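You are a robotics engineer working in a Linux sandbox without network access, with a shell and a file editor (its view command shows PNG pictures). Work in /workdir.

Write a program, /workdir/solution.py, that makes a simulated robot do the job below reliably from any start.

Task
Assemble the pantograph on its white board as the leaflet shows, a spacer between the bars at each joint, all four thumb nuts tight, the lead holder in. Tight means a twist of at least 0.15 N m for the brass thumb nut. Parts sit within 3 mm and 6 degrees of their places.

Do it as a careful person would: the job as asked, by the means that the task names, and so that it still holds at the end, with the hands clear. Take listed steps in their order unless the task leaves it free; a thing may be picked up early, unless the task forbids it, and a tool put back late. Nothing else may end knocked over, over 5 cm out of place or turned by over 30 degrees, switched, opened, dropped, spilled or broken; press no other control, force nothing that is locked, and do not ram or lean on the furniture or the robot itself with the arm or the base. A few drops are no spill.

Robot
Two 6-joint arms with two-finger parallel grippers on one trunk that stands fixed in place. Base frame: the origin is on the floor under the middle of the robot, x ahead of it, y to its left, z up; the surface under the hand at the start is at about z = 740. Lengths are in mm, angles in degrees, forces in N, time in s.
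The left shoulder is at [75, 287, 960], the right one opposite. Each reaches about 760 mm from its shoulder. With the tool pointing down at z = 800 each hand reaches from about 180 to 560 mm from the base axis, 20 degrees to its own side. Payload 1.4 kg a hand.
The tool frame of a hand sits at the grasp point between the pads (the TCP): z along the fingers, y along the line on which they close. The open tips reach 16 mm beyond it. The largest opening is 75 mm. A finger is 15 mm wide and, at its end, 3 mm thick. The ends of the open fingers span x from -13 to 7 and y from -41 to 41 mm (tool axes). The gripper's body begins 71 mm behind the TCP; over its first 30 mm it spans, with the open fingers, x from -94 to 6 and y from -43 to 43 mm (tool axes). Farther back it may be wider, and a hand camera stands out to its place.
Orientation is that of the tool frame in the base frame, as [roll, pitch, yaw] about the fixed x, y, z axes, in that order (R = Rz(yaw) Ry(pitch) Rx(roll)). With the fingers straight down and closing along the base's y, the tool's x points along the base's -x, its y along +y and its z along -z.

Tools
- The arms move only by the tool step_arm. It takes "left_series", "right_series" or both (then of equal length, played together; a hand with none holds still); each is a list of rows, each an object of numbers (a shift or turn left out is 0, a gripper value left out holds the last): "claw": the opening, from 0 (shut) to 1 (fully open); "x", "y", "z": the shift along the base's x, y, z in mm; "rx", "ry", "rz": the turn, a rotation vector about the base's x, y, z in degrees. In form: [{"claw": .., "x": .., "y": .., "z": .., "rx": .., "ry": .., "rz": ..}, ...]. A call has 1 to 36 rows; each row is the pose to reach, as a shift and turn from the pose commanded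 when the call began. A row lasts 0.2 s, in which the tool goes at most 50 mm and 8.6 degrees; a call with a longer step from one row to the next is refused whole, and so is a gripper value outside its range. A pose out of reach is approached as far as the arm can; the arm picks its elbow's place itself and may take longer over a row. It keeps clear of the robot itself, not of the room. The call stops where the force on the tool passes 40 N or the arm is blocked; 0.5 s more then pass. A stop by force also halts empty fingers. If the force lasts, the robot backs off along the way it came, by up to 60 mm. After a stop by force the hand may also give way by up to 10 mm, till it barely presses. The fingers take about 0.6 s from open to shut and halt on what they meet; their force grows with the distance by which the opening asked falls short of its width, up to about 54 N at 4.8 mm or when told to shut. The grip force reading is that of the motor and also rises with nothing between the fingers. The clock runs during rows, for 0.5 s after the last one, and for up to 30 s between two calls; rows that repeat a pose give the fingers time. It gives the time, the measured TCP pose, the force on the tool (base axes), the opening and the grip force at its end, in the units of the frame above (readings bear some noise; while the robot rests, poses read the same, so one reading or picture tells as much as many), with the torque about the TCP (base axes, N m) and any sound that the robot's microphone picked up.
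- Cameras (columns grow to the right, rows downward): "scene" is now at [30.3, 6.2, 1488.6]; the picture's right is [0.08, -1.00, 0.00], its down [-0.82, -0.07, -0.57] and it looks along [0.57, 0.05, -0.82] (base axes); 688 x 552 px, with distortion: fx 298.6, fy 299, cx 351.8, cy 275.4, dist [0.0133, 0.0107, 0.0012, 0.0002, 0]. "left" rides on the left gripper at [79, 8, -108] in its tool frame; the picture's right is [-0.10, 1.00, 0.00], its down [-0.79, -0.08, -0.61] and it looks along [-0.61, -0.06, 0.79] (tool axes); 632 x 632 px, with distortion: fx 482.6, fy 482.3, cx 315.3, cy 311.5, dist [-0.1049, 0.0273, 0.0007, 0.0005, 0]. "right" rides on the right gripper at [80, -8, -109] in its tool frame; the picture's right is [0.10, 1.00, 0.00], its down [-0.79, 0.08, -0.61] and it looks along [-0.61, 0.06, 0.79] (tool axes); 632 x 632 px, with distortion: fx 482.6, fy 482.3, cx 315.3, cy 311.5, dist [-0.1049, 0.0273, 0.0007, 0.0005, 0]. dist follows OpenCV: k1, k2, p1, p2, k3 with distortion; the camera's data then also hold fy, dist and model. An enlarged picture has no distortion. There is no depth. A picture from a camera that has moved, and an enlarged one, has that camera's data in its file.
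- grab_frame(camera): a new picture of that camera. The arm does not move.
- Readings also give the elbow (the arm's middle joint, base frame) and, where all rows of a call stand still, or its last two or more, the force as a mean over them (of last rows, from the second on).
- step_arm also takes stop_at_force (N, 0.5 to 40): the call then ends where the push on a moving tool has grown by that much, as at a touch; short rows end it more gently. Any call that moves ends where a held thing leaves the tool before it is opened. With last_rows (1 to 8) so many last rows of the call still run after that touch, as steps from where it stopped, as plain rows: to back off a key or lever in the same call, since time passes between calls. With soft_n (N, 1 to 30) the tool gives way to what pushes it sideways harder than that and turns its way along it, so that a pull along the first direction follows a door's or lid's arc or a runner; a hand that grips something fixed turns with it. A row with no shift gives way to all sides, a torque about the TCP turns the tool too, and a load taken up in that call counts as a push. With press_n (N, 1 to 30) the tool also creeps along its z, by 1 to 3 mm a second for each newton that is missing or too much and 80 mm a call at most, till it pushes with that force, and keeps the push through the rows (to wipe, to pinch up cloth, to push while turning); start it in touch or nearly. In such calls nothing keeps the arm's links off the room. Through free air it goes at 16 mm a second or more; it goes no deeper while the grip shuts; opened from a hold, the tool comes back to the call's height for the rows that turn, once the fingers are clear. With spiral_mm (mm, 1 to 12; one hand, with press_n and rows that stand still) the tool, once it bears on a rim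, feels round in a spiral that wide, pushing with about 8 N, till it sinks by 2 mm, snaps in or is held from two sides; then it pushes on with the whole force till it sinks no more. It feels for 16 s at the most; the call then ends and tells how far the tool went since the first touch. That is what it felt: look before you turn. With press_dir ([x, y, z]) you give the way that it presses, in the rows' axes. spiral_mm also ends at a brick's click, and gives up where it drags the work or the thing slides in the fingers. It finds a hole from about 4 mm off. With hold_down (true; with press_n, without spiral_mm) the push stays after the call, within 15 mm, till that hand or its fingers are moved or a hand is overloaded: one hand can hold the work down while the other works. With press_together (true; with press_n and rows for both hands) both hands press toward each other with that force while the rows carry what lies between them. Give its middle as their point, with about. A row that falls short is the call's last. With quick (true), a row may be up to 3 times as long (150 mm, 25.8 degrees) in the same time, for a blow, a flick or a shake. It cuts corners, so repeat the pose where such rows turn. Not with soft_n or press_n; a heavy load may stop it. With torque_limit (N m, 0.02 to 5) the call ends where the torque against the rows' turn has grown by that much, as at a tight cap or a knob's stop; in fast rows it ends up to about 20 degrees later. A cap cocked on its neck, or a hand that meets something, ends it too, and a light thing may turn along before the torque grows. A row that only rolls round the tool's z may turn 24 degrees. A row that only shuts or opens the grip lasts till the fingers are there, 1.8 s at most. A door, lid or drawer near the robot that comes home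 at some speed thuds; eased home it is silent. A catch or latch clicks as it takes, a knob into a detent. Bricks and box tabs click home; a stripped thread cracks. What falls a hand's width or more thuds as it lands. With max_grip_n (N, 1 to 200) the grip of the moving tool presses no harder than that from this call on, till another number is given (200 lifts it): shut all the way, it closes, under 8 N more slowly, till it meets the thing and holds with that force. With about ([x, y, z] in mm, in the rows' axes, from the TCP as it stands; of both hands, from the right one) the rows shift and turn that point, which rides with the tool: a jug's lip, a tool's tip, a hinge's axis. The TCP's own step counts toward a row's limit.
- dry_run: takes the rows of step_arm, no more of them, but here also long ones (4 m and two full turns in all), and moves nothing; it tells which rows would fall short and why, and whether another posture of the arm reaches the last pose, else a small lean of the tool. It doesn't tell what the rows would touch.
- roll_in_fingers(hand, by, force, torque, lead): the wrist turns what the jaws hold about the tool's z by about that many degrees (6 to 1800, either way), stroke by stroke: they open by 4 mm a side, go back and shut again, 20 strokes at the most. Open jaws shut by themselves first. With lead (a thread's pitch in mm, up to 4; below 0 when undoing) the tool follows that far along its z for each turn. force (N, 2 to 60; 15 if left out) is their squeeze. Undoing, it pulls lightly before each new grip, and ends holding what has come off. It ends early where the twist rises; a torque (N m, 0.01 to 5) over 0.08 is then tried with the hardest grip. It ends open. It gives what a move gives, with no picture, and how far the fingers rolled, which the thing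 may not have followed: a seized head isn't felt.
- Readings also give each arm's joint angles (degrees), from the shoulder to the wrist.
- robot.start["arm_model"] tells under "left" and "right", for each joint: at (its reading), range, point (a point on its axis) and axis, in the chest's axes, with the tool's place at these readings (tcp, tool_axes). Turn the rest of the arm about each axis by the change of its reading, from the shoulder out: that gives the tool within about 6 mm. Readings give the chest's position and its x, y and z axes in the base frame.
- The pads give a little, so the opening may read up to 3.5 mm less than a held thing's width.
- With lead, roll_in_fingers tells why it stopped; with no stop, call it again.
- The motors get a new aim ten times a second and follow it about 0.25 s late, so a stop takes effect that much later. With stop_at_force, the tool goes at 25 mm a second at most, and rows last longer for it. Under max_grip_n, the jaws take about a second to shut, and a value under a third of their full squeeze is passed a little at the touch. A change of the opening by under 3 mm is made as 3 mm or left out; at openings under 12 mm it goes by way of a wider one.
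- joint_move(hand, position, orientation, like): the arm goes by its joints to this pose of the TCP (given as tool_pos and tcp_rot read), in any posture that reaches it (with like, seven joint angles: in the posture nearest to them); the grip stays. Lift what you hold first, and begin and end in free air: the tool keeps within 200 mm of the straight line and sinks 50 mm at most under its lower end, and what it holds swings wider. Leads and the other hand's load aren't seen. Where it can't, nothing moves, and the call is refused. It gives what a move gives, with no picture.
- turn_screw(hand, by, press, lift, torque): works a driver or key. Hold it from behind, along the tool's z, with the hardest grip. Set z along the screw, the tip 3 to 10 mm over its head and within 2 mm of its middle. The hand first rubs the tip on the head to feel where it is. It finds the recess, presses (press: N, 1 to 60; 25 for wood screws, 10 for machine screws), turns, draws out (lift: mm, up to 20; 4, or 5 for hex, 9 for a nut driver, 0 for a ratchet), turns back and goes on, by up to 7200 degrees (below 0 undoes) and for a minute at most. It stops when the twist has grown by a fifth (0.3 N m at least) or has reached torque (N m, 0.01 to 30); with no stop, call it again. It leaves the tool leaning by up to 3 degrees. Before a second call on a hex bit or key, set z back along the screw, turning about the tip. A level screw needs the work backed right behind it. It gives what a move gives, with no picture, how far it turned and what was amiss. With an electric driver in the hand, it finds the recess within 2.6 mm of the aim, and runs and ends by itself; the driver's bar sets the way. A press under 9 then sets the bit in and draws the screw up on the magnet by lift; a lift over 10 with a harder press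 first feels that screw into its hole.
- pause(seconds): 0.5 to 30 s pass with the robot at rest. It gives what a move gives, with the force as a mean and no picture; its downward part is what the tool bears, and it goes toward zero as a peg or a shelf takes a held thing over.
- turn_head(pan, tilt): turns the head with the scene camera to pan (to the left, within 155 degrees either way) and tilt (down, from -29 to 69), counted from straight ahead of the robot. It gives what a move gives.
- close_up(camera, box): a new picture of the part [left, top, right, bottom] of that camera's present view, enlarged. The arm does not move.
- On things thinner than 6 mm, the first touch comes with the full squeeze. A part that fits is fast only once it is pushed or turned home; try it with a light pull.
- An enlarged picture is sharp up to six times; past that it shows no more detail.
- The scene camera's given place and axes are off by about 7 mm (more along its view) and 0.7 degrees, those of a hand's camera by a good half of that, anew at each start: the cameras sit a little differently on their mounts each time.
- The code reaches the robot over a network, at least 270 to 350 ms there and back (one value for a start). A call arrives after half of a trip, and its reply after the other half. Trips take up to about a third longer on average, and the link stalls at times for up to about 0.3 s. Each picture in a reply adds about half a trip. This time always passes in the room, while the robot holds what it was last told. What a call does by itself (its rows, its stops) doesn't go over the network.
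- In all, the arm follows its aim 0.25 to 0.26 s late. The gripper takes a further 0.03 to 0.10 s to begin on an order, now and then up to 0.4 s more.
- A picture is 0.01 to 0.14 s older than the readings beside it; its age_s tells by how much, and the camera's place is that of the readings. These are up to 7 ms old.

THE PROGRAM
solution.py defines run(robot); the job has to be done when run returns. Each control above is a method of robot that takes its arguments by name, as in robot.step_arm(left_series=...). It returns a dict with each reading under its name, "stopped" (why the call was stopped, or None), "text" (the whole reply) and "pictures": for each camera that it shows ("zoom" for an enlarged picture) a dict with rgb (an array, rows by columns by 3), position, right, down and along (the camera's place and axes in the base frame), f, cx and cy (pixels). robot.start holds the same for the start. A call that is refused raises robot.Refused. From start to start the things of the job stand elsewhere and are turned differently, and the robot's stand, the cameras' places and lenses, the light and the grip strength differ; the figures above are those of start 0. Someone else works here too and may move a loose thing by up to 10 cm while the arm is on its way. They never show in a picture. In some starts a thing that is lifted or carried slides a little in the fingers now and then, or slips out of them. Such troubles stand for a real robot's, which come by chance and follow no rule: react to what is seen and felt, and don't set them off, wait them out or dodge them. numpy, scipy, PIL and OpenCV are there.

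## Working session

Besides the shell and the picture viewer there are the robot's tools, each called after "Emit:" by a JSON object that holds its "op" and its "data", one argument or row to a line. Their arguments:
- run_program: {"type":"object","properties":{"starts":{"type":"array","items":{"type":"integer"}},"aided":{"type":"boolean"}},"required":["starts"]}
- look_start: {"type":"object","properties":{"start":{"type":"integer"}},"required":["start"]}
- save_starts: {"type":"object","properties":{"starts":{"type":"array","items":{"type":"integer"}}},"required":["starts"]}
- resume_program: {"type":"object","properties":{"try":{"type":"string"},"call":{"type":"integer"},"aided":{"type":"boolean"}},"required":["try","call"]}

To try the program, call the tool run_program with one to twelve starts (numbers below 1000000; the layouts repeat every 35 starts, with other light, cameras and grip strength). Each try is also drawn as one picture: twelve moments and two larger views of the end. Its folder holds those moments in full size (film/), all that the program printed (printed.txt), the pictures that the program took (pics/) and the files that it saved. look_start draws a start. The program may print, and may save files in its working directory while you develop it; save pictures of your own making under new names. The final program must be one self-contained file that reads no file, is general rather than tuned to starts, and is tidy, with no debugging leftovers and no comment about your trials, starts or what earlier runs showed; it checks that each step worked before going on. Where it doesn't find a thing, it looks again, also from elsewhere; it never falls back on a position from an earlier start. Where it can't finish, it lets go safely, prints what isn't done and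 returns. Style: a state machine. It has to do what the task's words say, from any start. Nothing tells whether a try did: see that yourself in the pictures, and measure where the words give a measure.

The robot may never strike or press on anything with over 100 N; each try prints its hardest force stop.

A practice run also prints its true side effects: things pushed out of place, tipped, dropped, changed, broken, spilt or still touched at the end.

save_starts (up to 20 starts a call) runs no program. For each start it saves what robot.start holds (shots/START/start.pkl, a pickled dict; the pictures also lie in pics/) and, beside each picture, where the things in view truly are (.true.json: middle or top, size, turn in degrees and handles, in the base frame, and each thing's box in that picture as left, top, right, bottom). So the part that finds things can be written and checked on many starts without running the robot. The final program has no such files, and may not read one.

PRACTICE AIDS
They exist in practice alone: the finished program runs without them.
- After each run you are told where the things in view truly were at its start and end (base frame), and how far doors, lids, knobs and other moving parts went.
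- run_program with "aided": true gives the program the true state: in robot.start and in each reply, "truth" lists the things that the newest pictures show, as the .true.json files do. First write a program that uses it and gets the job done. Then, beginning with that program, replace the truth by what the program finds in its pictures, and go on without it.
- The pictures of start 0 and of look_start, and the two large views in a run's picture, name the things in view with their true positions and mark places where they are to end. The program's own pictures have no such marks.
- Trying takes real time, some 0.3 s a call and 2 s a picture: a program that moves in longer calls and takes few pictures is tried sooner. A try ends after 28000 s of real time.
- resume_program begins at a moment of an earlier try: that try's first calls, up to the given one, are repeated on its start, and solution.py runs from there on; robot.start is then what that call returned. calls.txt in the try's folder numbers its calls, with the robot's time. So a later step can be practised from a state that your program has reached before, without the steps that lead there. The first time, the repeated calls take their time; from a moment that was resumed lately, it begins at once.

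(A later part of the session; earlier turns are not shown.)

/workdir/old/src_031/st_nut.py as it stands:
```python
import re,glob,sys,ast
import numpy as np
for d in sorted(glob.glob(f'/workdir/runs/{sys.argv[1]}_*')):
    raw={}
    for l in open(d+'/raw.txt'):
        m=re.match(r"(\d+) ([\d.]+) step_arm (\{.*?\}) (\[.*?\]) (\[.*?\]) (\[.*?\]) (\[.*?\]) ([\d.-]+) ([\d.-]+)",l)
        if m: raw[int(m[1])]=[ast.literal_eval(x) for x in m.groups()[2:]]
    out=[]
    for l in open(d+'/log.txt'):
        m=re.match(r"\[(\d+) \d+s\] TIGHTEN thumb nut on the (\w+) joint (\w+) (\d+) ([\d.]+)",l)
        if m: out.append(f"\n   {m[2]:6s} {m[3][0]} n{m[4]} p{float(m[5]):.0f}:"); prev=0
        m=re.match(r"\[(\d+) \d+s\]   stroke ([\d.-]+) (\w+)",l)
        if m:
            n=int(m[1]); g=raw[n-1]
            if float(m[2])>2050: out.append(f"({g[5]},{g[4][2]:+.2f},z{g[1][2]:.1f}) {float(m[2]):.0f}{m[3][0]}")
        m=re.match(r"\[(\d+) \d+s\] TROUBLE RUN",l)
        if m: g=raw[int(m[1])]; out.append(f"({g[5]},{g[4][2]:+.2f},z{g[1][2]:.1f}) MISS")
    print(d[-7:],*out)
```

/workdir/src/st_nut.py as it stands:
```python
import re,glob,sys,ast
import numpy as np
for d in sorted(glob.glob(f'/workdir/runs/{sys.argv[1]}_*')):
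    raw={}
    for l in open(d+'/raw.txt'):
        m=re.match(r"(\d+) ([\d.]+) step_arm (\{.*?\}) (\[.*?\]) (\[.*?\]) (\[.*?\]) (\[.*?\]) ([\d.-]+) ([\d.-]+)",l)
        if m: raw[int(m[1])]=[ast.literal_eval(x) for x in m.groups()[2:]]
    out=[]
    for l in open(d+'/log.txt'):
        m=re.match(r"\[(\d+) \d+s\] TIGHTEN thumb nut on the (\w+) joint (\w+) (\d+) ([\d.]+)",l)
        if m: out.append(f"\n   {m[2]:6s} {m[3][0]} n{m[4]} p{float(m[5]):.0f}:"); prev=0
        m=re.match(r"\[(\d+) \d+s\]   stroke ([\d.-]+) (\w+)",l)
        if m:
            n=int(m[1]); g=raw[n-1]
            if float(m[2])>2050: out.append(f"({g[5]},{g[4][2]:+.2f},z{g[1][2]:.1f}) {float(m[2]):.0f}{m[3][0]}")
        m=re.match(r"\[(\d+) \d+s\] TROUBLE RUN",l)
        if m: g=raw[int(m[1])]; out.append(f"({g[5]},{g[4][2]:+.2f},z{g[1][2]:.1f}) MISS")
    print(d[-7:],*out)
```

Emit:
{"op": "run_program", "data": {
  "starts": [22,24,28,29,30,33,34,36,38,40,42,45],
  "aided": true
}}

```text
start 22: the program ran to its end; ended at 1519 s after 686 calls; force stops 0; side effects: none; picture: runs/031_start22/film.png
truly, at the start (base frame, mm): pantograph board middle [480.0, 201.0, 763.0], turned -86.0 degrees; long brown bar middle [453.0, 475.0, 764.0], turned 0.0 degrees; short pale bar middle [453.0, 535.0, 764.0], turned 0.0 degrees; long blue bar middle [453.0, 593.0, 764.0], turned 0.0 degrees; short pale bar middle [453.0, 417.0, 764.0], turned 0.0 degrees; black pivot middle [462.0, -1.0, 772.0], turned 100.0 degrees; white spacer middle [428.0, -25.0, 759.0], turned -90.0 degrees; black pivot middle [474.0, -73.0, 772.0], turned 137.0 degrees; white spacer middle [428.0, -80.0, 759.0], turned -90.0 degrees; black pivot middle [560.0, -18.0, 772.0], turned -70.0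 degrees; white spacer middle [428.0, -135.0, 759.0], turned -90.0 degrees; red tracer pivot middle [497.0, -237.0, 772.0], turned -153.0 degrees; white spacer middle [428.0, -190.0, 759.0], turned -90.0 degrees; green pencil socket middle [593.0, -197.0, 769.0], turned -102.0 degrees; orange lead holder middle [571.0, -135.0, 803.0], turned -90.0 degrees; brass thumb nut middle [348.0, -25.0, 755.0], turned -90.0 degrees
truly, at the end (base frame, mm): pantograph board middle [480.0, 201.0, 763.0], turned -86.0 degrees; long brown bar middle [482.0, 262.0, 771.0], turned -30.0 degrees; short pale bar middle [439.0, 229.0, 781.0], turned 38.0 degrees; long blue bar middle [491.0, 140.0, 781.0], turned -141.0 degrees; short pale bar middle [443.0, 167.0, 771.0], turned -30.0 degrees; black pivot middle [482.0, 262.0, 773.0], turned -176.0 degrees; black pivot middle [491.0, 141.0, 773.0], turned -88.0 degrees; white spacer middle [491.0, 141.0, 776.0], turned -27.0 degrees; red tracer pivot middle [397.0, 195.0, 773.0], turned -87.0 degrees; white spacer middle [397.0, 195.0, 776.0], turned 15.0 degrees; green pencil socket middle [406.0, 73.0, 771.0], turned -86.0 degrees; orange lead holder middle [406.0, 73.0, 801.0], turned -65.0 degrees; brass thumb nut middle [576.0, 208.0, 790.0], turned -58.0 degrees; brass thumb nut middle [482.0, 262.0, 790.0], turned 13.0 degrees; brass thumb nut middle [491.0, 141.0, 790.0], turned -70.0 degrees; brass thumb nut middle [397.0, 195.0, 790.0], turned -140.0 degrees

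start 24: the program ran to its end; ended at 1824 s after 854 calls; force stops 0; side effects: none; picture: runs/031_start24/film.png
truly, at the start (base frame, mm): pantograph board middle [491.0, 159.0, 763.0], turned -91.0 degrees; long brown bar middle [503.0, 425.0, 764.0], turned 0.0 degrees; short pale bar middle [503.0, 485.0, 764.0], turned 0.0 degrees; long blue bar middle [503.0, 543.0, 764.0], turned 0.0 degrees; short pale bar middle [503.0, 367.0, 764.0], turned 0.0 degrees; black pivot middle [460.0, -19.0, 763.0], turned -5.0 degrees; white spacer middle [478.0, -75.0, 759.0], turned -90.0 degrees; black pivot middle [599.0, -274.0, 772.0], turned -177.0 degrees; white spacer middle [478.0, -130.0, 759.0], turned -90.0 degrees; black pivot middle [577.0, -1.0, 756.0], turned 10.0 degrees; white spacer middle [478.0, -185.0, 759.0], turned -90.0 degrees; red tracer pivot middle [554.0, -244.0, 772.0], turned 65.0 degrees; white spacer middle [478.0, -240.0, 759.0], turned -90.0 degrees; green pencil socket middle [545.0, -173.0, 769.0], turned -66.0 degrees; orange lead holder middle [621.0, -185.0, 803.0], turned -90.0 degrees; brass thumb nut middle [398.0, -75.0, 755.0], turned -90.0 degrees
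truly, at the end (base frame, mm): pantograph board middle [491.0, 159.0, 763.0], turned -91.0 degrees; long brown bar middle [499.0, 220.0, 771.0], turned -35.0 degrees; short pale bar middle [453.0, 190.0, 781.0], turned 33.0 degrees; long blue bar middle [496.0, 98.0, 781.0], turned -147.0 degrees; short pale bar middle [452.0, 129.0, 771.0], turned -35.0 degrees; black pivot middle [496.0, 98.0, 773.0], turned 177.0 degrees; black pivot middle [499.0, 220.0, 773.0], turned 177.0 degrees; white spacer middle [496.0, 98.0, 776.0], turned -111.0 degrees; red tracer pivot middle [408.0, 161.0, 773.0], turned 87.0 degrees; white spacer middle [408.0, 161.0, 776.0], turned -89.0 degrees; green pencil socket middle [405.0, 39.0, 770.0], turned -91.0 degrees; orange lead holder middle [405.0, 39.0, 801.0], turned -71.0 degrees; brass thumb nut middle [408.0, 161.0, 790.0], turned -65.0 degrees; brass thumb nut middle [588.0, 157.0, 790.0], turned -81.0 degrees; brass thumb nut middle [499.0, 220.0, 790.0], turned -68.0 degrees; brass thumb nut middle [496.0, 98.0, 790.0], turned -145.0 degrees
carry: the part slipped out of the fingers
insert: the long blue bar does not go in
fetch: the long blue bar is not where it was

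start 28: the program ran to its end; ended at 1594 s after 691 calls; force stops 0; side effects: none; picture: runs/031_start28/film.png
truly, at the start (base frame, mm): pantograph board middle [398.0, 0.0, 763.0], turned -87.0 degrees; long brown bar middle [403.0, 275.0, 764.0], turned 0.0 degrees; short pale bar middle [403.0, 335.0, 764.0], turned 0.0 degrees; long blue bar middle [403.0, 393.0, 764.0], turned 0.0 degrees; short pale bar middle [403.0, 217.0, 764.0], turned 0.0 degrees; black pivot middle [368.0, -475.0, 750.0], turned -35.0 degrees; white spacer middle [378.0, -225.0, 759.0], turned -90.0 degrees; black pivot middle [478.0, -327.0, 772.0], turned 119.0 degrees; white spacer middle [378.0, -280.0, 759.0], turned -90.0 degrees; black pivot middle [466.0, -216.0, 772.0], turned -119.0 degrees; white spacer middle [378.0, -335.0, 759.0], turned -90.0 degrees; red tracer pivot middle [443.0, -390.0, 772.0], turned -23.0 degrees; white spacer middle [378.0, -390.0, 759.0], turned -90.0 degrees; green pencil socket middle [525.0, -410.0, 769.0], turned -177.0 degrees; orange lead holder middle [520.0, -335.0, 803.0], turned -90.0 degrees; brass thumb nut middle [298.0, -225.0, 755.0], turned -90.0 degrees
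truly, at the end (base frame, mm): pantograph board middle [397.0, 0.0, 763.0], turned -87.0 degrees; long brown bar middle [401.0, 61.0, 771.0], turned -31.0 degrees; short pale bar middle [360.0, -33.0, 771.0], turned -31.0 degrees; long blue bar middle [407.0, -61.0, 781.0], turned -143.0 degrees; short pale bar middle [357.0, 29.0, 781.0], turned 37.0 degrees; black pivot middle [407.0, -61.0, 773.0], turned -177.0 degrees; white spacer middle [400.0, 61.0, 776.0], turned -86.0 degrees; black pivot middle [401.0, 61.0, 773.0], turned 92.0 degrees; white spacer middle [314.0, -4.0, 776.0], turned 92.0 degrees; red tracer pivot middle [314.0, -5.0, 773.0], turned -179.0 degrees; green pencil socket middle [321.0, -127.0, 770.0], turned 3.0 degrees; orange lead holder middle [321.0, -127.0, 801.0], turned -46.0 degrees; brass thumb nut middle [401.0, 61.0, 790.0], turned -82.0 degrees; brass thumb nut middle [407.0, -61.0, 790.0], turned 176.0 degrees; brass thumb nut middle [314.0, -5.0, 790.0], turned 158.0 degrees; brass thumb nut middle [494.0, 5.0, 790.0], turned -1.0 degrees
check: the black pivot does not sit in its place
fetch: the fingers missed the thumb nut

start 29: the program ran to its end; ended at 1629 s after 693 calls; force stops 0; side effects: none; picture: runs/031_start29/film.png
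truly, at the start (base frame, mm): pantograph board middle [498.0, 139.0, 763.0], turned -93.0 degrees; long brown bar middle [503.0, 425.0, 764.0], turned 0.0 degrees; short pale bar middle [503.0, 485.0, 764.0], turned 0.0 degrees; long blue bar middle [503.0, 543.0, 764.0], turned 0.0 degrees; short pale bar middle [503.0, 367.0, 764.0], turned 0.0 degrees; black pivot middle [544.0, -50.0, 772.0], turned -134.0 degrees; white spacer middle [478.0, -75.0, 759.0], turned -90.0 degrees; black pivot middle [412.0, -278.0, 772.0], turned 92.0 degrees; white spacer middle [478.0, -130.0, 759.0], turned -90.0 degrees; black pivot middle [359.0, -266.0, 772.0], turned 73.0 degrees; white spacer middle [478.0, -185.0, 759.0], turned -90.0 degrees; red tracer pivot middle [629.0, -292.0, 772.0], turned 42.0 degrees; white spacer middle [478.0, -240.0, 759.0], turned -90.0 degrees; green pencil socket middle [602.0, -127.0, 769.0], turned -45.0 degrees; orange lead holder middle [621.0, -185.0, 803.0], turned -90.0 degrees; brass thumb nut middle [398.0, -75.0, 755.0], turned -90.0 degrees
truly, at the end (base frame, mm): pantograph board middle [499.0, 139.0, 763.0], turned -93.0 degrees; long brown bar middle [508.0, 199.0, 771.0], turned -37.0 degrees; short pale bar middle [462.0, 171.0, 781.0], turned 31.0 degrees; long blue bar middle [502.0, 78.0, 781.0], turned -149.0 degrees; short pale bar middle [459.0, 110.0, 771.0], turned -37.0 degrees; black pivot middle [596.0, 133.0, 773.0], turned -93.0 degrees; black pivot middle [503.0, 77.0, 773.0], turned 85.0 degrees; black pivot middle [509.0, 199.0, 773.0], turned 85.0 degrees; white spacer middle [502.0, 78.0, 776.0], turned -110.0 degrees; red tracer pivot middle [416.0, 143.0, 773.0], turned 85.0 degrees; white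 spacer middle [415.0, 143.0, 776.0], turned -92.0 degrees; green pencil socket middle [409.0, 21.0, 770.0], turned -3.0 degrees; orange lead holder middle [410.0, 21.0, 801.0], turned -73.0 degrees; brass thumb nut middle [596.0, 133.0, 790.0], turned -68.0 degrees; brass thumb nut middle [509.0, 199.0, 790.0], turned 31.0 degrees; brass thumb nut middle [503.0, 77.0, 790.0], turned 71.0 degrees

start 30: the program ran to its end; ended at 1640 s after 691 calls; force stops 0; side effects: none; picture: runs/031_start30/film.png
truly, at the start (base frame, mm): pantograph board middle [536.0, 99.0, 763.0], turned -91.0 degrees; long brown bar middle [503.0, 375.0, 764.0], turned 0.0 degrees; short pale bar middle [503.0, 435.0, 764.0], turned 0.0 degrees; long blue bar middle [503.0, 493.0, 764.0], turned 0.0 degrees; short pale bar middle [503.0, 317.0, 764.0], turned 0.0 degrees; black pivot middle [644.0, -300.0, 772.0], turned 87.0 degrees; white spacer middle [467.0, -123.0, 759.0], turned -88.0 degrees; black pivot middle [435.0, -223.0, 772.0], turned 68.0 degrees; white spacer middle [469.0, -178.0, 759.0], turned -88.0 degrees; black pivot middle [605.0, -80.0, 772.0], turned 6.0 degrees; white spacer middle [470.0, -233.0, 759.0], turned -88.0 degrees; red tracer pivot middle [579.0, -224.0, 772.0], turned -172.0 degrees; white spacer middle [472.0, -288.0, 759.0], turned -88.0 degrees; green pencil socket middle [552.0, -333.0, 769.0], turned 176.0 degrees; orange lead holder middle [613.0, -228.0, 803.0], turned -88.0 degrees; brass thumb nut middle [387.0, -125.0, 755.0], turned -88.0 degrees
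truly, at the end (base frame, mm): pantograph board middle [441.0, 112.0, 763.0], turned -96.0 degrees; long brown bar middle [453.0, 171.0, 771.0], turned -40.0 degrees; short pale bar middle [405.0, 145.0, 781.0], turned 29.0 degrees; long blue bar middle [441.0, 50.0, 781.0], turned -151.0 degrees; short pale bar middle [400.0, 84.0, 771.0], turned -40.0 degrees; black pivot middle [442.0, 50.0, 773.0], turned 173.0 degrees; black pivot middle [454.0, 172.0, 773.0], turned -7.0 degrees; white spacer middle [358.0, 119.0, 776.0], turned 63.0 degrees; red tracer pivot middle [358.0, 120.0, 773.0], turned -97.0 degrees; white spacer middle [442.0, 51.0, 776.0], turned -134.0 degrees; green pencil socket middle [346.0, -2.0, 770.0], turned -96.0 degrees; orange lead holder middle [346.0, -2.0, 801.0], turned -56.0 degrees; brass thumb nut middle [537.0, 102.0, 790.0], turned -89.0 degrees; brass thumb nut middle [454.0, 172.0, 790.0], turned -129.0 degrees; brass thumb nut middle [358.0, 120.0, 790.0], turned -127.0 degrees; brass thumb nut middle [442.0, 50.0, 790.0], turned -149.0 degrees
calibrate: the left camera did not find the board often enough

start 33: the program ran to its end; ended at 1664 s after 738 calls; force stops 0; side effects: none; picture: runs/031_start33/film.png
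truly, at the start (base frame, mm): pantograph board middle [514.0, 152.0, 763.0], turned -88.0 degrees; long brown bar middle [503.0, 425.0, 764.0], turned 0.0 degrees; short pale bar middle [503.0, 485.0, 764.0], turned 0.0 degrees; long blue bar middle [503.0, 543.0, 764.0], turned 0.0 degrees; short pale bar middle [503.0, 367.0, 764.0], turned 0.0 degrees; black pivot middle [468.0, -1.0, 758.0], turned 110.0 degrees; white spacer middle [478.0, -75.0, 759.0], turned -90.0 degrees; black pivot middle [569.0, -252.0, 772.0], turned -135.0 degrees; white spacer middle [478.0, -130.0, 759.0], turned -90.0 degrees; black pivot middle [567.0, -66.0, 772.0], turned 117.0 degrees; white spacer middle [478.0, -185.0, 759.0], turned -90.0 degrees; red tracer pivot middle [440.0, -152.0, 772.0], turned -160.0 degrees; white spacer middle [478.0, -240.0, 759.0], turned -90.0 degrees; green pencil socket middle [597.0, -115.0, 769.0], turned -147.0 degrees; orange lead holder middle [621.0, -185.0, 803.0], turned -90.0 degrees; brass thumb nut middle [384.0, -84.0, 755.0], turned -19.0 degrees
truly, at the end (base frame, mm): pantograph board middle [514.0, 152.0, 763.0], turned -88.0 degrees; long brown bar middle [519.0, 213.0, 771.0], turned -32.0 degrees; short pale bar middle [475.0, 181.0, 781.0], turned 36.0 degrees; long blue bar middle [523.0, 91.0, 781.0], turned -144.0 degrees; short pale bar middle [477.0, 120.0, 771.0], turned -32.0 degrees; black pivot middle [523.0, 91.0, 773.0], turned 90.0 degrees; black pivot middle [519.0, 213.0, 773.0], turned -89.0 degrees; white spacer middle [523.0, 92.0, 776.0], turned -108.0 degrees; red tracer pivot middle [431.0, 149.0, 773.0], turned -89.0 degrees; white spacer middle [431.0, 148.0, 776.0], turned -103.0 degrees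; green pencil socket middle [436.0, 27.0, 770.0], turned -178.0 degrees; orange lead holder middle [436.0, 27.0, 801.0], turned -68.0 degrees; brass thumb nut middle [612.0, 155.0, 790.0], turned -10.0 degrees; brass thumb nut middle [519.0, 213.0, 790.0], turned -81.0 degrees; brass thumb nut middle [523.0, 91.0, 790.0], turned -81.0 degrees; brass thumb nut middle [431.0, 149.0, 790.0], turned -141.0 degrees

start 34: the program ran to its end; ended at 1840 s after 820 calls; force stops 0; side effects: none; picture: runs/031_start34/film.png
truly, at the start (base frame, mm): pantograph board middle [532.0, -5.0, 763.0], turned -87.0 degrees; long brown bar middle [503.0, 275.0, 764.0], turned 0.0 degrees; short pale bar middle [503.0, 335.0, 764.0], turned 0.0 degrees; long blue bar middle [503.0, 393.0, 764.0], turned 0.0 degrees; short pale bar middle [503.0, 217.0, 764.0], turned 0.0 degrees; black pivot middle [539.0, -190.0, 772.0], turned 19.0 degrees; white spacer middle [478.0, -225.0, 759.0], turned -90.0 degrees; black pivot middle [640.0, -252.0, 772.0], turned 63.0 degrees; white spacer middle [478.0, -280.0, 759.0], turned -90.0 degrees; black pivot middle [507.0, -490.0, 750.0], turned 8.0 degrees; white spacer middle [478.0, -335.0, 759.0], turned -90.0 degrees; white spacer middle [478.0, -390.0, 759.0], turned -90.0 degrees; orange lead holder middle [620.0, -335.0, 803.0], turned -90.0 degrees; brass thumb nut middle [398.0, -225.0, 755.0], turned -90.0 degrees; brass thumb nut middle [398.0, -280.0, 755.0], turned -90.0 degrees; brass thumb nut middle [398.0, -335.0, 755.0], turned -90.0 degrees
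truly, at the end (base frame, mm): pantograph board middle [532.0, -5.0, 763.0], turned -87.0 degrees; long brown bar middle [536.0, 56.0, 771.0], turned -31.0 degrees; short pale bar middle [493.0, 24.0, 781.0], turned 37.0 degrees; long blue bar middle [542.0, -65.0, 781.0], turned -143.0 degrees; short pale bar middle [495.0, -37.0, 771.0], turned -32.0 degrees; black pivot middle [536.0, 57.0, 773.0], turned 1.0 degrees; white spacer middle [541.0, -65.0, 776.0], turned -107.0 degrees; black pivot middle [629.0, 0.0, 773.0], turned 93.0 degrees; white spacer middle [536.0, 57.0, 776.0], turned -106.0 degrees; black pivot middle [542.0, -65.0, 773.0], turned -179.0 degrees; white spacer middle [629.0, 0.0, 776.0], turned -107.0 degrees; red tracer pivot middle [449.0, -8.0, 773.0], turned -179.0 degrees; green pencil socket middle [455.0, -131.0, 770.0], turned 3.0 degrees; orange lead holder middle [455.0, -131.0, 801.0], turned -88.0 degrees; brass thumb nut middle [542.0, -65.0, 790.0], turned -163.0 degrees; brass thumb nut middle [449.0, -8.0, 790.0], turned -141.0 degrees
fetch: the fingers missed the black pivot
tighten: the nut binds above its seat

start 36: the program ran to its end; ended at 1520 s after 666 calls; force stops 0; side effects: none; picture: runs/031_start36/film.png
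truly, at the start (base frame, mm): pantograph board middle [431.0, 106.0, 763.0], turned -92.0 degrees; long brown bar middle [403.0, 375.0, 764.0], turned 0.0 degrees; short pale bar middle [403.0, 435.0, 764.0], turned 0.0 degrees; long blue bar middle [403.0, 493.0, 764.0], turned 0.0 degrees; short pale bar middle [403.0, 317.0, 764.0], turned 0.0 degrees; black pivot middle [262.0, -110.0, 772.0], turned 94.0 degrees; white spacer middle [381.0, -119.0, 759.0], turned -90.0 degrees; black pivot middle [430.0, -141.0, 772.0], turned 130.0 degrees; white spacer middle [381.0, -174.0, 759.0], turned -90.0 degrees; black pivot middle [401.0, -47.0, 757.0], turned -12.0 degrees; white spacer middle [381.0, -229.0, 759.0], turned -90.0 degrees; red tracer pivot middle [321.0, -324.0, 772.0], turned 143.0 degrees; white spacer middle [381.0, -284.0, 759.0], turned -90.0 degrees; green pencil socket middle [517.0, -276.0, 769.0], turned -171.0 degrees; orange lead holder middle [524.0, -228.0, 803.0], turned -90.0 degrees; brass thumb nut middle [320.0, -126.0, 755.0], turned 21.0 degrees
truly, at the end (base frame, mm): pantograph board middle [431.0, 106.0, 763.0], turned -92.0 degrees; long brown bar middle [441.0, 167.0, 771.0], turned -36.0 degrees; short pale bar middle [395.0, 138.0, 781.0], turned 32.0 degrees; long blue bar middle [436.0, 45.0, 781.0], turned -148.0 degrees; short pale bar middle [392.0, 78.0, 771.0], turned -36.0 degrees; black pivot middle [528.0, 102.0, 773.0], turned 176.0 degrees; white spacer middle [528.0, 103.0, 776.0], turned -32.0 degrees; black pivot middle [441.0, 167.0, 773.0], turned 177.0 degrees; black pivot middle [436.0, 45.0, 773.0], turned -4.0 degrees; white spacer middle [435.0, 45.0, 776.0], turned -111.0 degrees; red tracer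 pivot middle [348.0, 110.0, 773.0], turned 86.0 degrees; white spacer middle [348.0, 110.0, 776.0], turned -74.0 degrees; green pencil socket middle [343.0, -12.0, 770.0], turned -92.0 degrees; orange lead holder middle [343.0, -13.0, 801.0], turned -52.0 degrees; brass thumb nut middle [528.0, 102.0, 790.0], turned 24.0 degrees; brass thumb nut middle [441.0, 167.0, 790.0], turned -88.0 degrees

start 38: the program ran to its end; ended at 1661 s after 734 calls; force stops 0; side effects: none; picture: runs/031_start38/film.png
truly, at the start (base frame, mm): pantograph board middle [502.0, 156.0, 763.0], turned -91.0 degrees; long brown bar middle [503.0, 425.0, 764.0], turned 0.0 degrees; short pale bar middle [503.0, 485.0, 764.0], turned 0.0 degrees; long blue bar middle [503.0, 543.0, 764.0], turned 0.0 degrees; short pale bar middle [503.0, 367.0, 764.0], turned 0.0 degrees; black pivot middle [463.0, -39.0, 772.0], turned 151.0 degrees; white spacer middle [478.0, -75.0, 759.0], turned -90.0 degrees; black pivot middle [581.0, -185.0, 772.0], turned -104.0 degrees; white spacer middle [478.0, -130.0, 759.0], turned -90.0 degrees; black pivot middle [577.0, -2.0, 756.0], turned 8.0 degrees; white spacer middle [478.0, -185.0, 759.0], turned -90.0 degrees; red tracer pivot middle [575.0, -127.0, 772.0], turned 178.0 degrees; white spacer middle [478.0, -240.0, 759.0], turned -90.0 degrees; green pencil socket middle [442.0, -87.0, 769.0], turned -100.0 degrees; orange lead holder middle [621.0, -185.0, 803.0], turned -90.0 degrees; brass thumb nut middle [398.0, -75.0, 755.0], turned -90.0 degrees
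truly, at the end (base frame, mm): pantograph board middle [503.0, 156.0, 763.0], turned -91.0 degrees; long brown bar middle [510.0, 217.0, 771.0], turned -35.0 degrees; short pale bar middle [465.0, 187.0, 781.0], turned 33.0 degrees; long blue bar middle [508.0, 95.0, 781.0], turned -147.0 degrees; short pale bar middle [463.0, 126.0, 771.0], turned -35.0 degrees; black pivot middle [511.0, 217.0, 773.0], turned -93.0 degrees; black pivot middle [508.0, 95.0, 773.0], turned -3.0 degrees; white spacer middle [508.0, 95.0, 776.0], turned -152.0 degrees; red tracer pivot middle [419.0, 157.0, 773.0], turned 178.0 degrees; white spacer middle [419.0, 157.0, 776.0], turned -89.0 degrees; green pencil socket middle [417.0, 35.0, 770.0], turned -91.0 degrees; orange lead holder middle [418.0, 35.0, 801.0], turned -70.0 degrees; brass thumb nut middle [600.0, 154.0, 790.0], turned -82.0 degrees; brass thumb nut middle [511.0, 217.0, 790.0], turned -65.0 degrees; brass thumb nut middle [508.0, 95.0, 790.0], turned -86.0 degrees; brass thumb nut middle [419.0, 157.0, 790.0], turned -144.0 degrees

start 40: the program ran to its end; ended at 1586 s after 687 calls; force stops 0; side effects: none; picture: runs/031_start40/film.png
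truly, at the start (base frame, mm): pantograph board middle [471.0, 57.0, 763.0], turned -90.0 degrees; long brown bar middle [453.0, 325.0, 764.0], turned 0.0 degrees; short pale bar middle [453.0, 385.0, 764.0], turned 0.0 degrees; long blue bar middle [453.0, 443.0, 764.0], turned 0.0 degrees; short pale bar middle [453.0, 267.0, 764.0], turned 0.0 degrees; black pivot middle [382.0, -107.0, 755.0], turned -109.0 degrees; white spacer middle [428.0, -175.0, 759.0], turned -90.0 degrees; black pivot middle [393.0, -380.0, 772.0], turned -44.0 degrees; white spacer middle [428.0, -230.0, 759.0], turned -90.0 degrees; black pivot middle [458.0, -101.0, 756.0], turned 170.0 degrees; white spacer middle [428.0, -285.0, 759.0], turned -90.0 degrees; red tracer pivot middle [442.0, -376.0, 772.0], turned 177.0 degrees; white spacer middle [428.0, -340.0, 759.0], turned -90.0 degrees; green pencil socket middle [537.0, -348.0, 769.0], turned 49.0 degrees; orange lead holder middle [570.0, -285.0, 803.0], turned -90.0 degrees; brass thumb nut middle [348.0, -175.0, 755.0], turned -90.0 degrees
truly, at the end (base frame, mm): pantograph board middle [471.0, 57.0, 763.0], turned -90.0 degrees; long brown bar middle [477.0, 118.0, 771.0], turned -34.0 degrees; short pale bar middle [433.0, 87.0, 781.0], turned 34.0 degrees; long blue bar middle [478.0, -4.0, 781.0], turned -146.0 degrees; short pale bar middle [433.0, 26.0, 771.0], turned -34.0 degrees; black pivot middle [478.0, -4.0, 773.0], turned 179.0 degrees; white spacer middle [568.0, 57.0, 776.0], turned -51.0 degrees; black pivot middle [568.0, 57.0, 773.0], turned 90.0 degrees; white spacer middle [478.0, 118.0, 776.0], turned -128.0 degrees; black pivot middle [478.0, 118.0, 773.0], turned -2.0 degrees; white spacer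 middle [478.0, -4.0, 776.0], turned 149.0 degrees; red tracer pivot middle [388.0, 56.0, 773.0], turned 179.0 degrees; white spacer middle [388.0, 57.0, 776.0], turned -9.0 degrees; green pencil socket middle [388.0, -66.0, 771.0], turned 90.0 degrees; orange lead holder middle [388.0, -66.0, 801.0], turned 130.0 degrees; brass thumb nut middle [568.0, 57.0, 790.0], turned -83.0 degrees

start 42: the program ran to its end; ended at 1622 s after 684 calls; force stops 0; side effects: none; picture: runs/031_start42/film.png
truly, at the start (base frame, mm): pantograph board middle [408.0, 180.0, 763.0], turned -89.0 degrees; long brown bar middle [403.0, 475.0, 764.0], turned 0.0 degrees; short pale bar middle [403.0, 535.0, 764.0], turned 0.0 degrees; long blue bar middle [403.0, 593.0, 764.0], turned 0.0 degrees; short pale bar middle [403.0, 417.0, 764.0], turned 0.0 degrees; black pivot middle [426.0, -5.0, 772.0], turned 167.0 degrees; white spacer middle [378.0, -25.0, 759.0], turned -90.0 degrees; black pivot middle [501.0, -95.0, 772.0], turned -119.0 degrees; white spacer middle [378.0, -80.0, 759.0], turned -90.0 degrees; black pivot middle [595.0, -63.0, 750.0], turned 108.0 degrees; white spacer middle [378.0, -135.0, 759.0], turned -90.0 degrees; red tracer pivot middle [407.0, -223.0, 772.0], turned 5.0 degrees; white spacer middle [378.0, -190.0, 759.0], turned -90.0 degrees; green pencil socket middle [454.0, -134.0, 769.0], turned -114.0 degrees; orange lead holder middle [521.0, -135.0, 803.0], turned -90.0 degrees; brass thumb nut middle [298.0, -25.0, 755.0], turned -90.0 degrees
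truly, at the end (base frame, mm): pantograph board middle [408.0, 180.0, 763.0], turned -89.0 degrees; long brown bar middle [414.0, 241.0, 771.0], turned -33.0 degrees; short pale bar middle [369.0, 210.0, 781.0], turned 35.0 degrees; long blue bar middle [416.0, 119.0, 781.0], turned -145.0 degrees; short pale bar middle [370.0, 149.0, 771.0], turned -33.0 degrees; black pivot middle [505.0, 182.0, 773.0], turned 179.0 degrees; black pivot middle [414.0, 241.0, 773.0], turned -89.0 degrees; black pivot middle [416.0, 119.0, 773.0], turned 0.0 degrees; white spacer middle [416.0, 119.0, 776.0], turned -92.0 degrees; red tracer pivot middle [325.0, 179.0, 773.0], turned 0.0 degrees; white spacer middle [325.0, 178.0, 776.0], turned -109.0 degrees; green pencil socket middle [327.0, 57.0, 771.0], turned -89.0 degrees; orange lead holder middle [327.0, 57.0, 801.0], turned -50.0 degrees; brass thumb nut middle [505.0, 182.0, 790.0], turned -82.0 degrees; brass thumb nut middle [414.0, 241.0, 790.0], turned 66.0 degrees; brass thumb nut middle [416.0, 119.0, 790.0], turned 49.0 degrees

start 45: the program ran to its end; ended at 1562 s after 674 calls; force stops 0; side effects: none; picture: runs/031_start45/film.png
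truly, at the start (base frame, mm): pantograph board middle [430.0, 3.0, 763.0], turned -88.0 degrees; long brown bar middle [453.0, 275.0, 764.0], turned 0.0 degrees; short pale bar middle [453.0, 335.0, 764.0], turned 0.0 degrees; long blue bar middle [453.0, 393.0, 764.0], turned 0.0 degrees; short pale bar middle [453.0, 217.0, 764.0], turned 0.0 degrees; black pivot middle [258.0, -418.0, 750.0], turned 86.0 degrees; white spacer middle [428.0, -225.0, 759.0], turned -90.0 degrees; black pivot middle [579.0, -288.0, 772.0], turned -165.0 degrees; white spacer middle [428.0, -280.0, 759.0], turned -90.0 degrees; black pivot middle [544.0, -192.0, 772.0], turned 56.0 degrees; white spacer middle [428.0, -335.0, 759.0], turned -90.0 degrees; red tracer pivot middle [549.0, -239.0, 772.0], turned -66.0 degrees; white spacer middle [428.0, -390.0, 759.0], turned -90.0 degrees; green pencil socket middle [486.0, -380.0, 769.0], turned 113.0 degrees; orange lead holder middle [570.0, -335.0, 803.0], turned -90.0 degrees; brass thumb nut middle [348.0, -225.0, 755.0], turned -90.0 degrees
truly, at the end (base frame, mm): pantograph board middle [429.0, 3.0, 763.0], turned -88.0 degrees; long brown bar middle [435.0, 63.0, 771.0], turned -32.0 degrees; short pale bar middle [392.0, -29.0, 771.0], turned -32.0 degrees; long blue bar middle [438.0, -58.0, 781.0], turned -144.0 degrees; short pale bar middle [390.0, 32.0, 781.0], turned 36.0 degrees; black pivot middle [438.0, -58.0, 773.0], turned 0.0 degrees; white spacer middle [346.0, 0.0, 776.0], turned 89.0 degrees; black pivot middle [434.0, 64.0, 773.0], turned -180.0 degrees; white spacer middle [526.0, 5.0, 776.0], turned -118.0 degrees; black pivot middle [526.0, 6.0, 773.0], turned 90.0 degrees; white spacer middle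 [438.0, -58.0, 776.0], turned 172.0 degrees; red tracer pivot middle [346.0, 0.0, 773.0], turned 0.0 degrees; white spacer middle [434.0, 63.0, 776.0], turned -48.0 degrees; green pencil socket middle [350.0, -122.0, 770.0], turned -88.0 degrees; orange lead holder middle [350.0, -122.0, 801.0], turned -28.0 degrees; brass thumb nut middle [526.0, 6.0, 790.0], turned -163.0 degrees
```

```bash
cd /workdir; for d in runs/031*; do echo $d; grep -h "TROUBLE\|TEXT\|CRASH\|END\|STOPPED" $d/log.txt | cut -c1-260; done; python3 src/st_insert.py 031 2; python3 src/st_nut.py 031
```

```text
runs/031_start22
[686 1519s] END []
runs/031_start24
[381 692s] TEXT step_arm ['stopped in row 6 (left hand): the held thing left the tool; the commanded pose is now the measured one']
[381 692s] TROUBLE CARRY the part slipped out of the fingers
[534 897s] TROUBLE INSERT the long blue bar does not go in
[548 926s] TROUBLE FETCH the long blue bar is not where it was
[854 1824s] END []
runs/031_start28
[154 324s] TROUBLE CHECK the black pivot does not sit in its place
[552 1189s] TROUBLE FETCH the fingers missed the thumb nut
[691 1594s] END []
runs/031_start29
[693 1629s] END []
runs/031_start30
[35 129s] TROUBLE CALIBRATE the left camera did not find the board often enough
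[691 1640s] END []
runs/031_start33
[738 1664s] END []
runs/031_start34
[159 313s] TROUBLE FETCH the fingers missed the black pivot
[567 1110s] TROUBLE TIGHTEN the nut binds above its seat
[820 1839s] END []
runs/031_start36
[666 1520s] END []
runs/031_start38
[734 1661s] END []
runs/031_start40
[687 1586s] END []
runs/031_start42
[684 1622s] END []
runs/031_start45
[674 1562s] END []
green pencil socket 12 tries [0, 12] mean dt 16 lines 3.2
red tracer pivot 12 tries [0, 12] mean dt 18 lines 3.9
black pivot 37 tries [0, 37] mean dt 18 lines 3.7
long brown bar 12 tries [0, 12] mean dt 27 lines 4.1
short pale bar 24 tries [0, 24] mean dt 26 lines 3.9
spacer 48 tries [0, 48] mean dt 20 lines 3.8
long blue bar 13 tries [0, 12, 0, 0, 0, 0, 0, 0, 0, 0, 0, 0, 1] mean dt 35 lines 7.5
thumb nut 48 tries [0, 47, 1] mean dt 19 lines 4.2
lead holder 12 tries [0, 12] mean dt 26 lines 3.4
22 417 thumb nut on the top joint left w 25.0 lean 20 tries 2 dt 45 [5.39, 0.43] [-1.4  0.1  5.9  0.2  0.5  0. ]
24 403 long blue bar from top to pencil left w 22 lean 6 tries 12 dt 163 [1.86, 6.79, 5.98, 6.4, 6.27, 6.12, 5.92, 6.25, 5.98, 5.56, 6.23, 5.94, 5.45] 
start22 
   top    l n36 p20: (23.4,-0.04,z808.6) 2091F (23.4,-0.01,z806.9) 2187T (23.4,+0.00,z808.4) 2199T (23.7,-0.01,z809.3) 2200T 
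   left   l n49 p0: (23.5,-0.02,z805.5) 2107F (23.7,+0.01,z803.7) 2201T (23.5,-0.05,z803.9) 2211T (23.4,-0.04,z802.6) 2213T 
   right  l n51 p0: (23.7,-0.01,z805.9) 2192F (23.4,+0.03,z805.7) 2200T (23.4,+0.03,z804.4) 2213T (23.7,-0.05,z803.1) 2214T 
   tracer l n53 p12: (23.8,+0.01,z805.6) 2075F (23.4,+0.00,z805.3) 2192T (23.4,-0.05,z801.9) 2204T (23.5,-0.01,z801.8) 2206T
start24 
   top    l n28 p28: (23.5,+0.02,z808.0) 2148F (23.5,-0.01,z808.1) 2193T (23.8,-0.01,z807.3) 2203T (23.5,-0.04,z807.3) 2205T 
   left   l n50 p0: (23.2,-0.02,z805.7) 2151F (23.5,-0.01,z803.8) 2190T (23.5,+0.05,z803.6) 2204T (23.8,-0.06,z803.8) 2205T 
   right  l n48 p10: (23.8,-0.01,z805.6) 2064F (23.8,-0.02,z804.7) 2193T (23.8,-0.03,z805.0) 2204T (23.5,-0.02,z805.0) 2205T 
   tracer l n50 p0: (23.8,+0.02,z804.0) 2150F (23.2,+0.00,z803.0) 2189T (23.5,+0.04,z803.7) 2205T (23.2,-0.07,z802.9) 2206T
start28 
   top    r n30 p20: (23.5,-0.02,z808.8) 2076F (23.5,+0.00,z808.3) 2191F (23.5,-0.02,z808.2) 2195T (23.5,+0.04,z804.8) 2205T (23.3,-0.02,z806.7) 2206T 
   left   r n50 p10: (23.5,+0.03,z804.7) 2151F (23.8,+0.02,z804.9) 2202T (23.3,-0.02,z806.3) 2214T (23.5,-0.04,z805.8) 2215T 
   right  r n50 p0: (23.5,+0.03,z801.9) 2149F (23.8,+0.02,z800.6) 2203T (23.5,+0.02,z803.5) 2219T (23.5,-0.04,z802.8) 2220T 
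   tracer r n50 p0: (23.3,+0.01,z802.6) 2150F (23.8,+0.02,z801.9) 2191T (23.8,+0.01,z804.8) 2205T (23.5,-0.04,z804.7) 2206T
start29 
   top    l n27 p35: (23.2,-0.03,z808.2) 2067F (23.5,-0.01,z807.9) 2170F (23.8,-0.04,z806.9) 2187T (23.5,+0.07,z805.2) 2203T (23.8,-0.02,z806.5) 2204T 
   left   l n52 p0: (23.5,+0.00,z802.8) 2188T (23.5,-0.02,z803.8) 2199T (23.5,-0.08,z803.1) 2201T 
   right  l n50 p10: (23.8,-0.07,z805.9) 2149F (23.5,-0.02,z803.4) 2192T (23.5,+0.02,z806.5) 2204T (23.5,-0.03,z804.2) 2205T 
   tracer l n50 p0: (23.5,-0.01,z804.4) 2149F (23.5,-0.06,z803.4) 2190T (23.8,+0.06,z804.2) 2207T (23.5,-0.06,z803.5) 2208T
start30 
   top    l n50 p10: (23.6,-0.01,z806.8) 2149F (23.6,+0.01,z806.3) 2196T (23.6,+0.02,z805.5) 2208T (23.6,+0.01,z805.7) 2208T 
   left   l n50 p0: (23.4,+0.00,z804.3) 2151F (23.6,-0.02,z803.6) 2192T (23.6,+0.02,z803.6) 2204T (23.6,-0.04,z803.6) 2205T 
   right  l n50 p0: (23.4,+0.02,z804.7) 2150F (23.6,-0.04,z804.0) 2192T (23.6,+0.06,z804.6) 2204T (23.2,-0.02,z803.4) 2205T 
   tracer l n54 p12: (23.4,-0.02,z806.0) 2115F (23.6,-0.03,z805.4) 2187T (23.2,-0.02,z802.9) 2199T (23.6,-0.07,z803.1) 2201T
start33 
   top    l n23 p35: (23.7,-0.03,z802.7) 2098F (23.7,+0.02,z802.3) 2184F (23.8,+0.04,z802.2) 2188T (23.5,-0.03,z800.7) 2201T (23.4,-0.05,z802.4) 2202T 
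   left   l n49 p10: (23.7,+0.00,z802.9) 2106F (23.8,+0.00,z802.3) 2195T (23.5,-0.01,z802.4) 2206T (23.5,-0.06,z802.9) 2207T 
   right  l n38 p20: (23.7,+0.05,z805.3) 2065F (23.7,+0.00,z804.4) 2203T (23.7,-0.01,z803.3) 2213T (23.7,+0.01,z803.4) 2213T 
   tracer l n49 p0: (23.7,-0.02,z801.7) 2107F (23.7,+0.01,z800.9) 2194T (23.5,-0.02,z802.6) 2206T (23.5,-0.03,z803.5) 2207T
start34 
   top    r n17 p48: (23.6,-0.01,z810.9) 2097F (23.2,-0.02,z812.0) 2160F (23.6,-0.02,z810.9) 2197T (23.2,-0.01,z809.9) 2206T (23.2,-0.05,z809.6) 2207T 
   top    r n17 p48: (23.6,-0.01,z811.8) 2208T (23.2,+0.03,z809.8) 2211T (23.2,-0.05,z812.4) 2211T 
   left   l n28 p28: (23.2,-0.01,z803.1) 2150F (23.6,+0.02,z802.4) 2185T (23.9,+0.05,z799.2) 2200T (23.2,+0.03,z801.2) 2200T 
   right  r n31 p28: (23.6,-0.02,z809.4) 2155F (23.2,-0.01,z809.1) 2196T (23.2,+0.01,z808.2) 2211T (23.6,+0.01,z808.5) 2212T 
   tracer r n48 p10: (23.2,+0.01,z808.6) 2062F (23.6,-0.05,z807.5) 2189T (23.6,-0.03,z805.8) 2200T (23.2,-0.09,z807.9) 2201T
start36 
   top    l n49 p10: (23.8,-0.01,z805.3) 2105F (23.5,-0.04,z804.3) 2196T (23.5,+0.00,z803.4) 2207T (23.5,-0.02,z803.4) 2208T 
   left   l n49 p0: (23.5,+0.00,z803.1) 2105F (23.7,-0.01,z802.6) 2192T (23.7,-0.04,z803.4) 2203T (23.4,-0.05,z803.4) 2204T 
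   right  r n51 p10: (23.5,+0.00,z808.3) 2190T (23.4,-0.08,z806.3) 2204T (23.7,-0.05,z807.6) 2205T 
   tracer r n50 p10: (23.2,+0.00,z808.4) 2151F (23.7,-0.03,z809.0) 2190T (23.7,+0.05,z808.1) 2204T (23.4,-0.03,z809.5) 2205T
start38 
   top    l n25 p35: (23.4,+0.02,z802.2) 2094F (23.4,+0.00,z801.4) 2188F (23.4,-0.02,z802.2) 2190T (23.7,-0.03,z799.2) 2200T (23.4,-0.07,z800.2) 2201T 
   left   l n49 p10: (23.4,-0.01,z803.4) 2107F (23.7,+0.01,z802.1) 2188T (23.7,+0.01,z802.9) 2199T (23.7,-0.01,z803.3) 2200T 
   right  l n50 p10: (23.4,-0.02,z804.1) 2151F (23.7,-0.03,z803.2) 2190T (23.7,+0.01,z804.9) 2203T (23.7,-0.03,z804.3) 2204T 
   tracer l n49 p0: (24.0,-0.04,z803.8) 2106F (23.7,-0.06,z802.4) 2195T (23.4,-0.01,z804.2) 2205T (23.4,-0.05,z804.0) 2207T
start40 
   top    l n25 p35: (23.2,-0.02,z804.2) 2098F (23.6,-0.05,z804.3) 2187T (23.6,+0.00,z803.5) 2198T (23.6,-0.05,z803.8) 2199T 
   left   l n47 p10: (23.6,-0.04,z802.8) 2196T (23.6,-0.03,z803.4) 2207T (23.6,-0.05,z803.3) 2209T 
   right  r n51 p10: (23.6,+0.00,z812.3) 2191T (23.9,-0.03,z809.1) 2204T (23.6,-0.03,z809.8) 2206T 
   tracer r n48 p10: (23.6,+0.03,z811.2) 2064F (23.6,-0.01,z810.0) 2186T (23.6,-0.01,z811.8) 2198T (23.6,+0.03,z810.9) 2199T
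start42 
   top    l n47 p10: (23.6,-0.04,z805.3) 2189T (23.8,-0.01,z804.9) 2200T (23.5,-0.02,z804.7) 2201T 
   left   l n49 p0: (23.6,+0.00,z802.0) 2106F (23.5,+0.00,z801.7) 2198T (23.6,-0.06,z802.7) 2211T (23.7,+0.00,z802.1) 2213T 
   right  l n49 p0: (23.6,+0.01,z802.7) 2105F (23.5,+0.03,z802.8) 2204T (23.6,-0.03,z803.6) 2214T (23.8,-0.01,z803.3) 2215T 
   tracer l n53 p12: (23.8,-0.02,z802.0) 2074F (23.5,+0.01,z801.6) 2192T (23.4,-0.06,z804.1) 2203T (23.5,-0.04,z804.7) 2204T
start45 
   top    r n27 p28: (23.3,-0.01,z815.3) 2070F (23.5,-0.01,z815.2) 2173F (23.5,+0.04,z815.9) 2200T (23.5,+0.00,z812.8) 2213T (23.5,+0.03,z815.8) 2214T 
   left   l n51 p0: (23.3,+0.01,z803.2) 2193F (23.8,+0.04,z802.9) 2197T (23.3,+0.05,z805.7) 2212T (23.5,-0.04,z804.7) 2212T 
   right  r n49 p0: (23.8,-0.03,z807.7) 2107F (23.3,-0.03,z806.8) 2193T (23.3,-0.02,z805.1) 2203T (23.3,-0.02,z806.3) 2204T 
   tracer r n49 p0: (23.8,+0.00,z811.1) 2107F (23.3,+0.02,z810.1) 2188T (23.3,-0.01,z808.4) 2196T (23.3,-0.06,z806.5) 2198T
```

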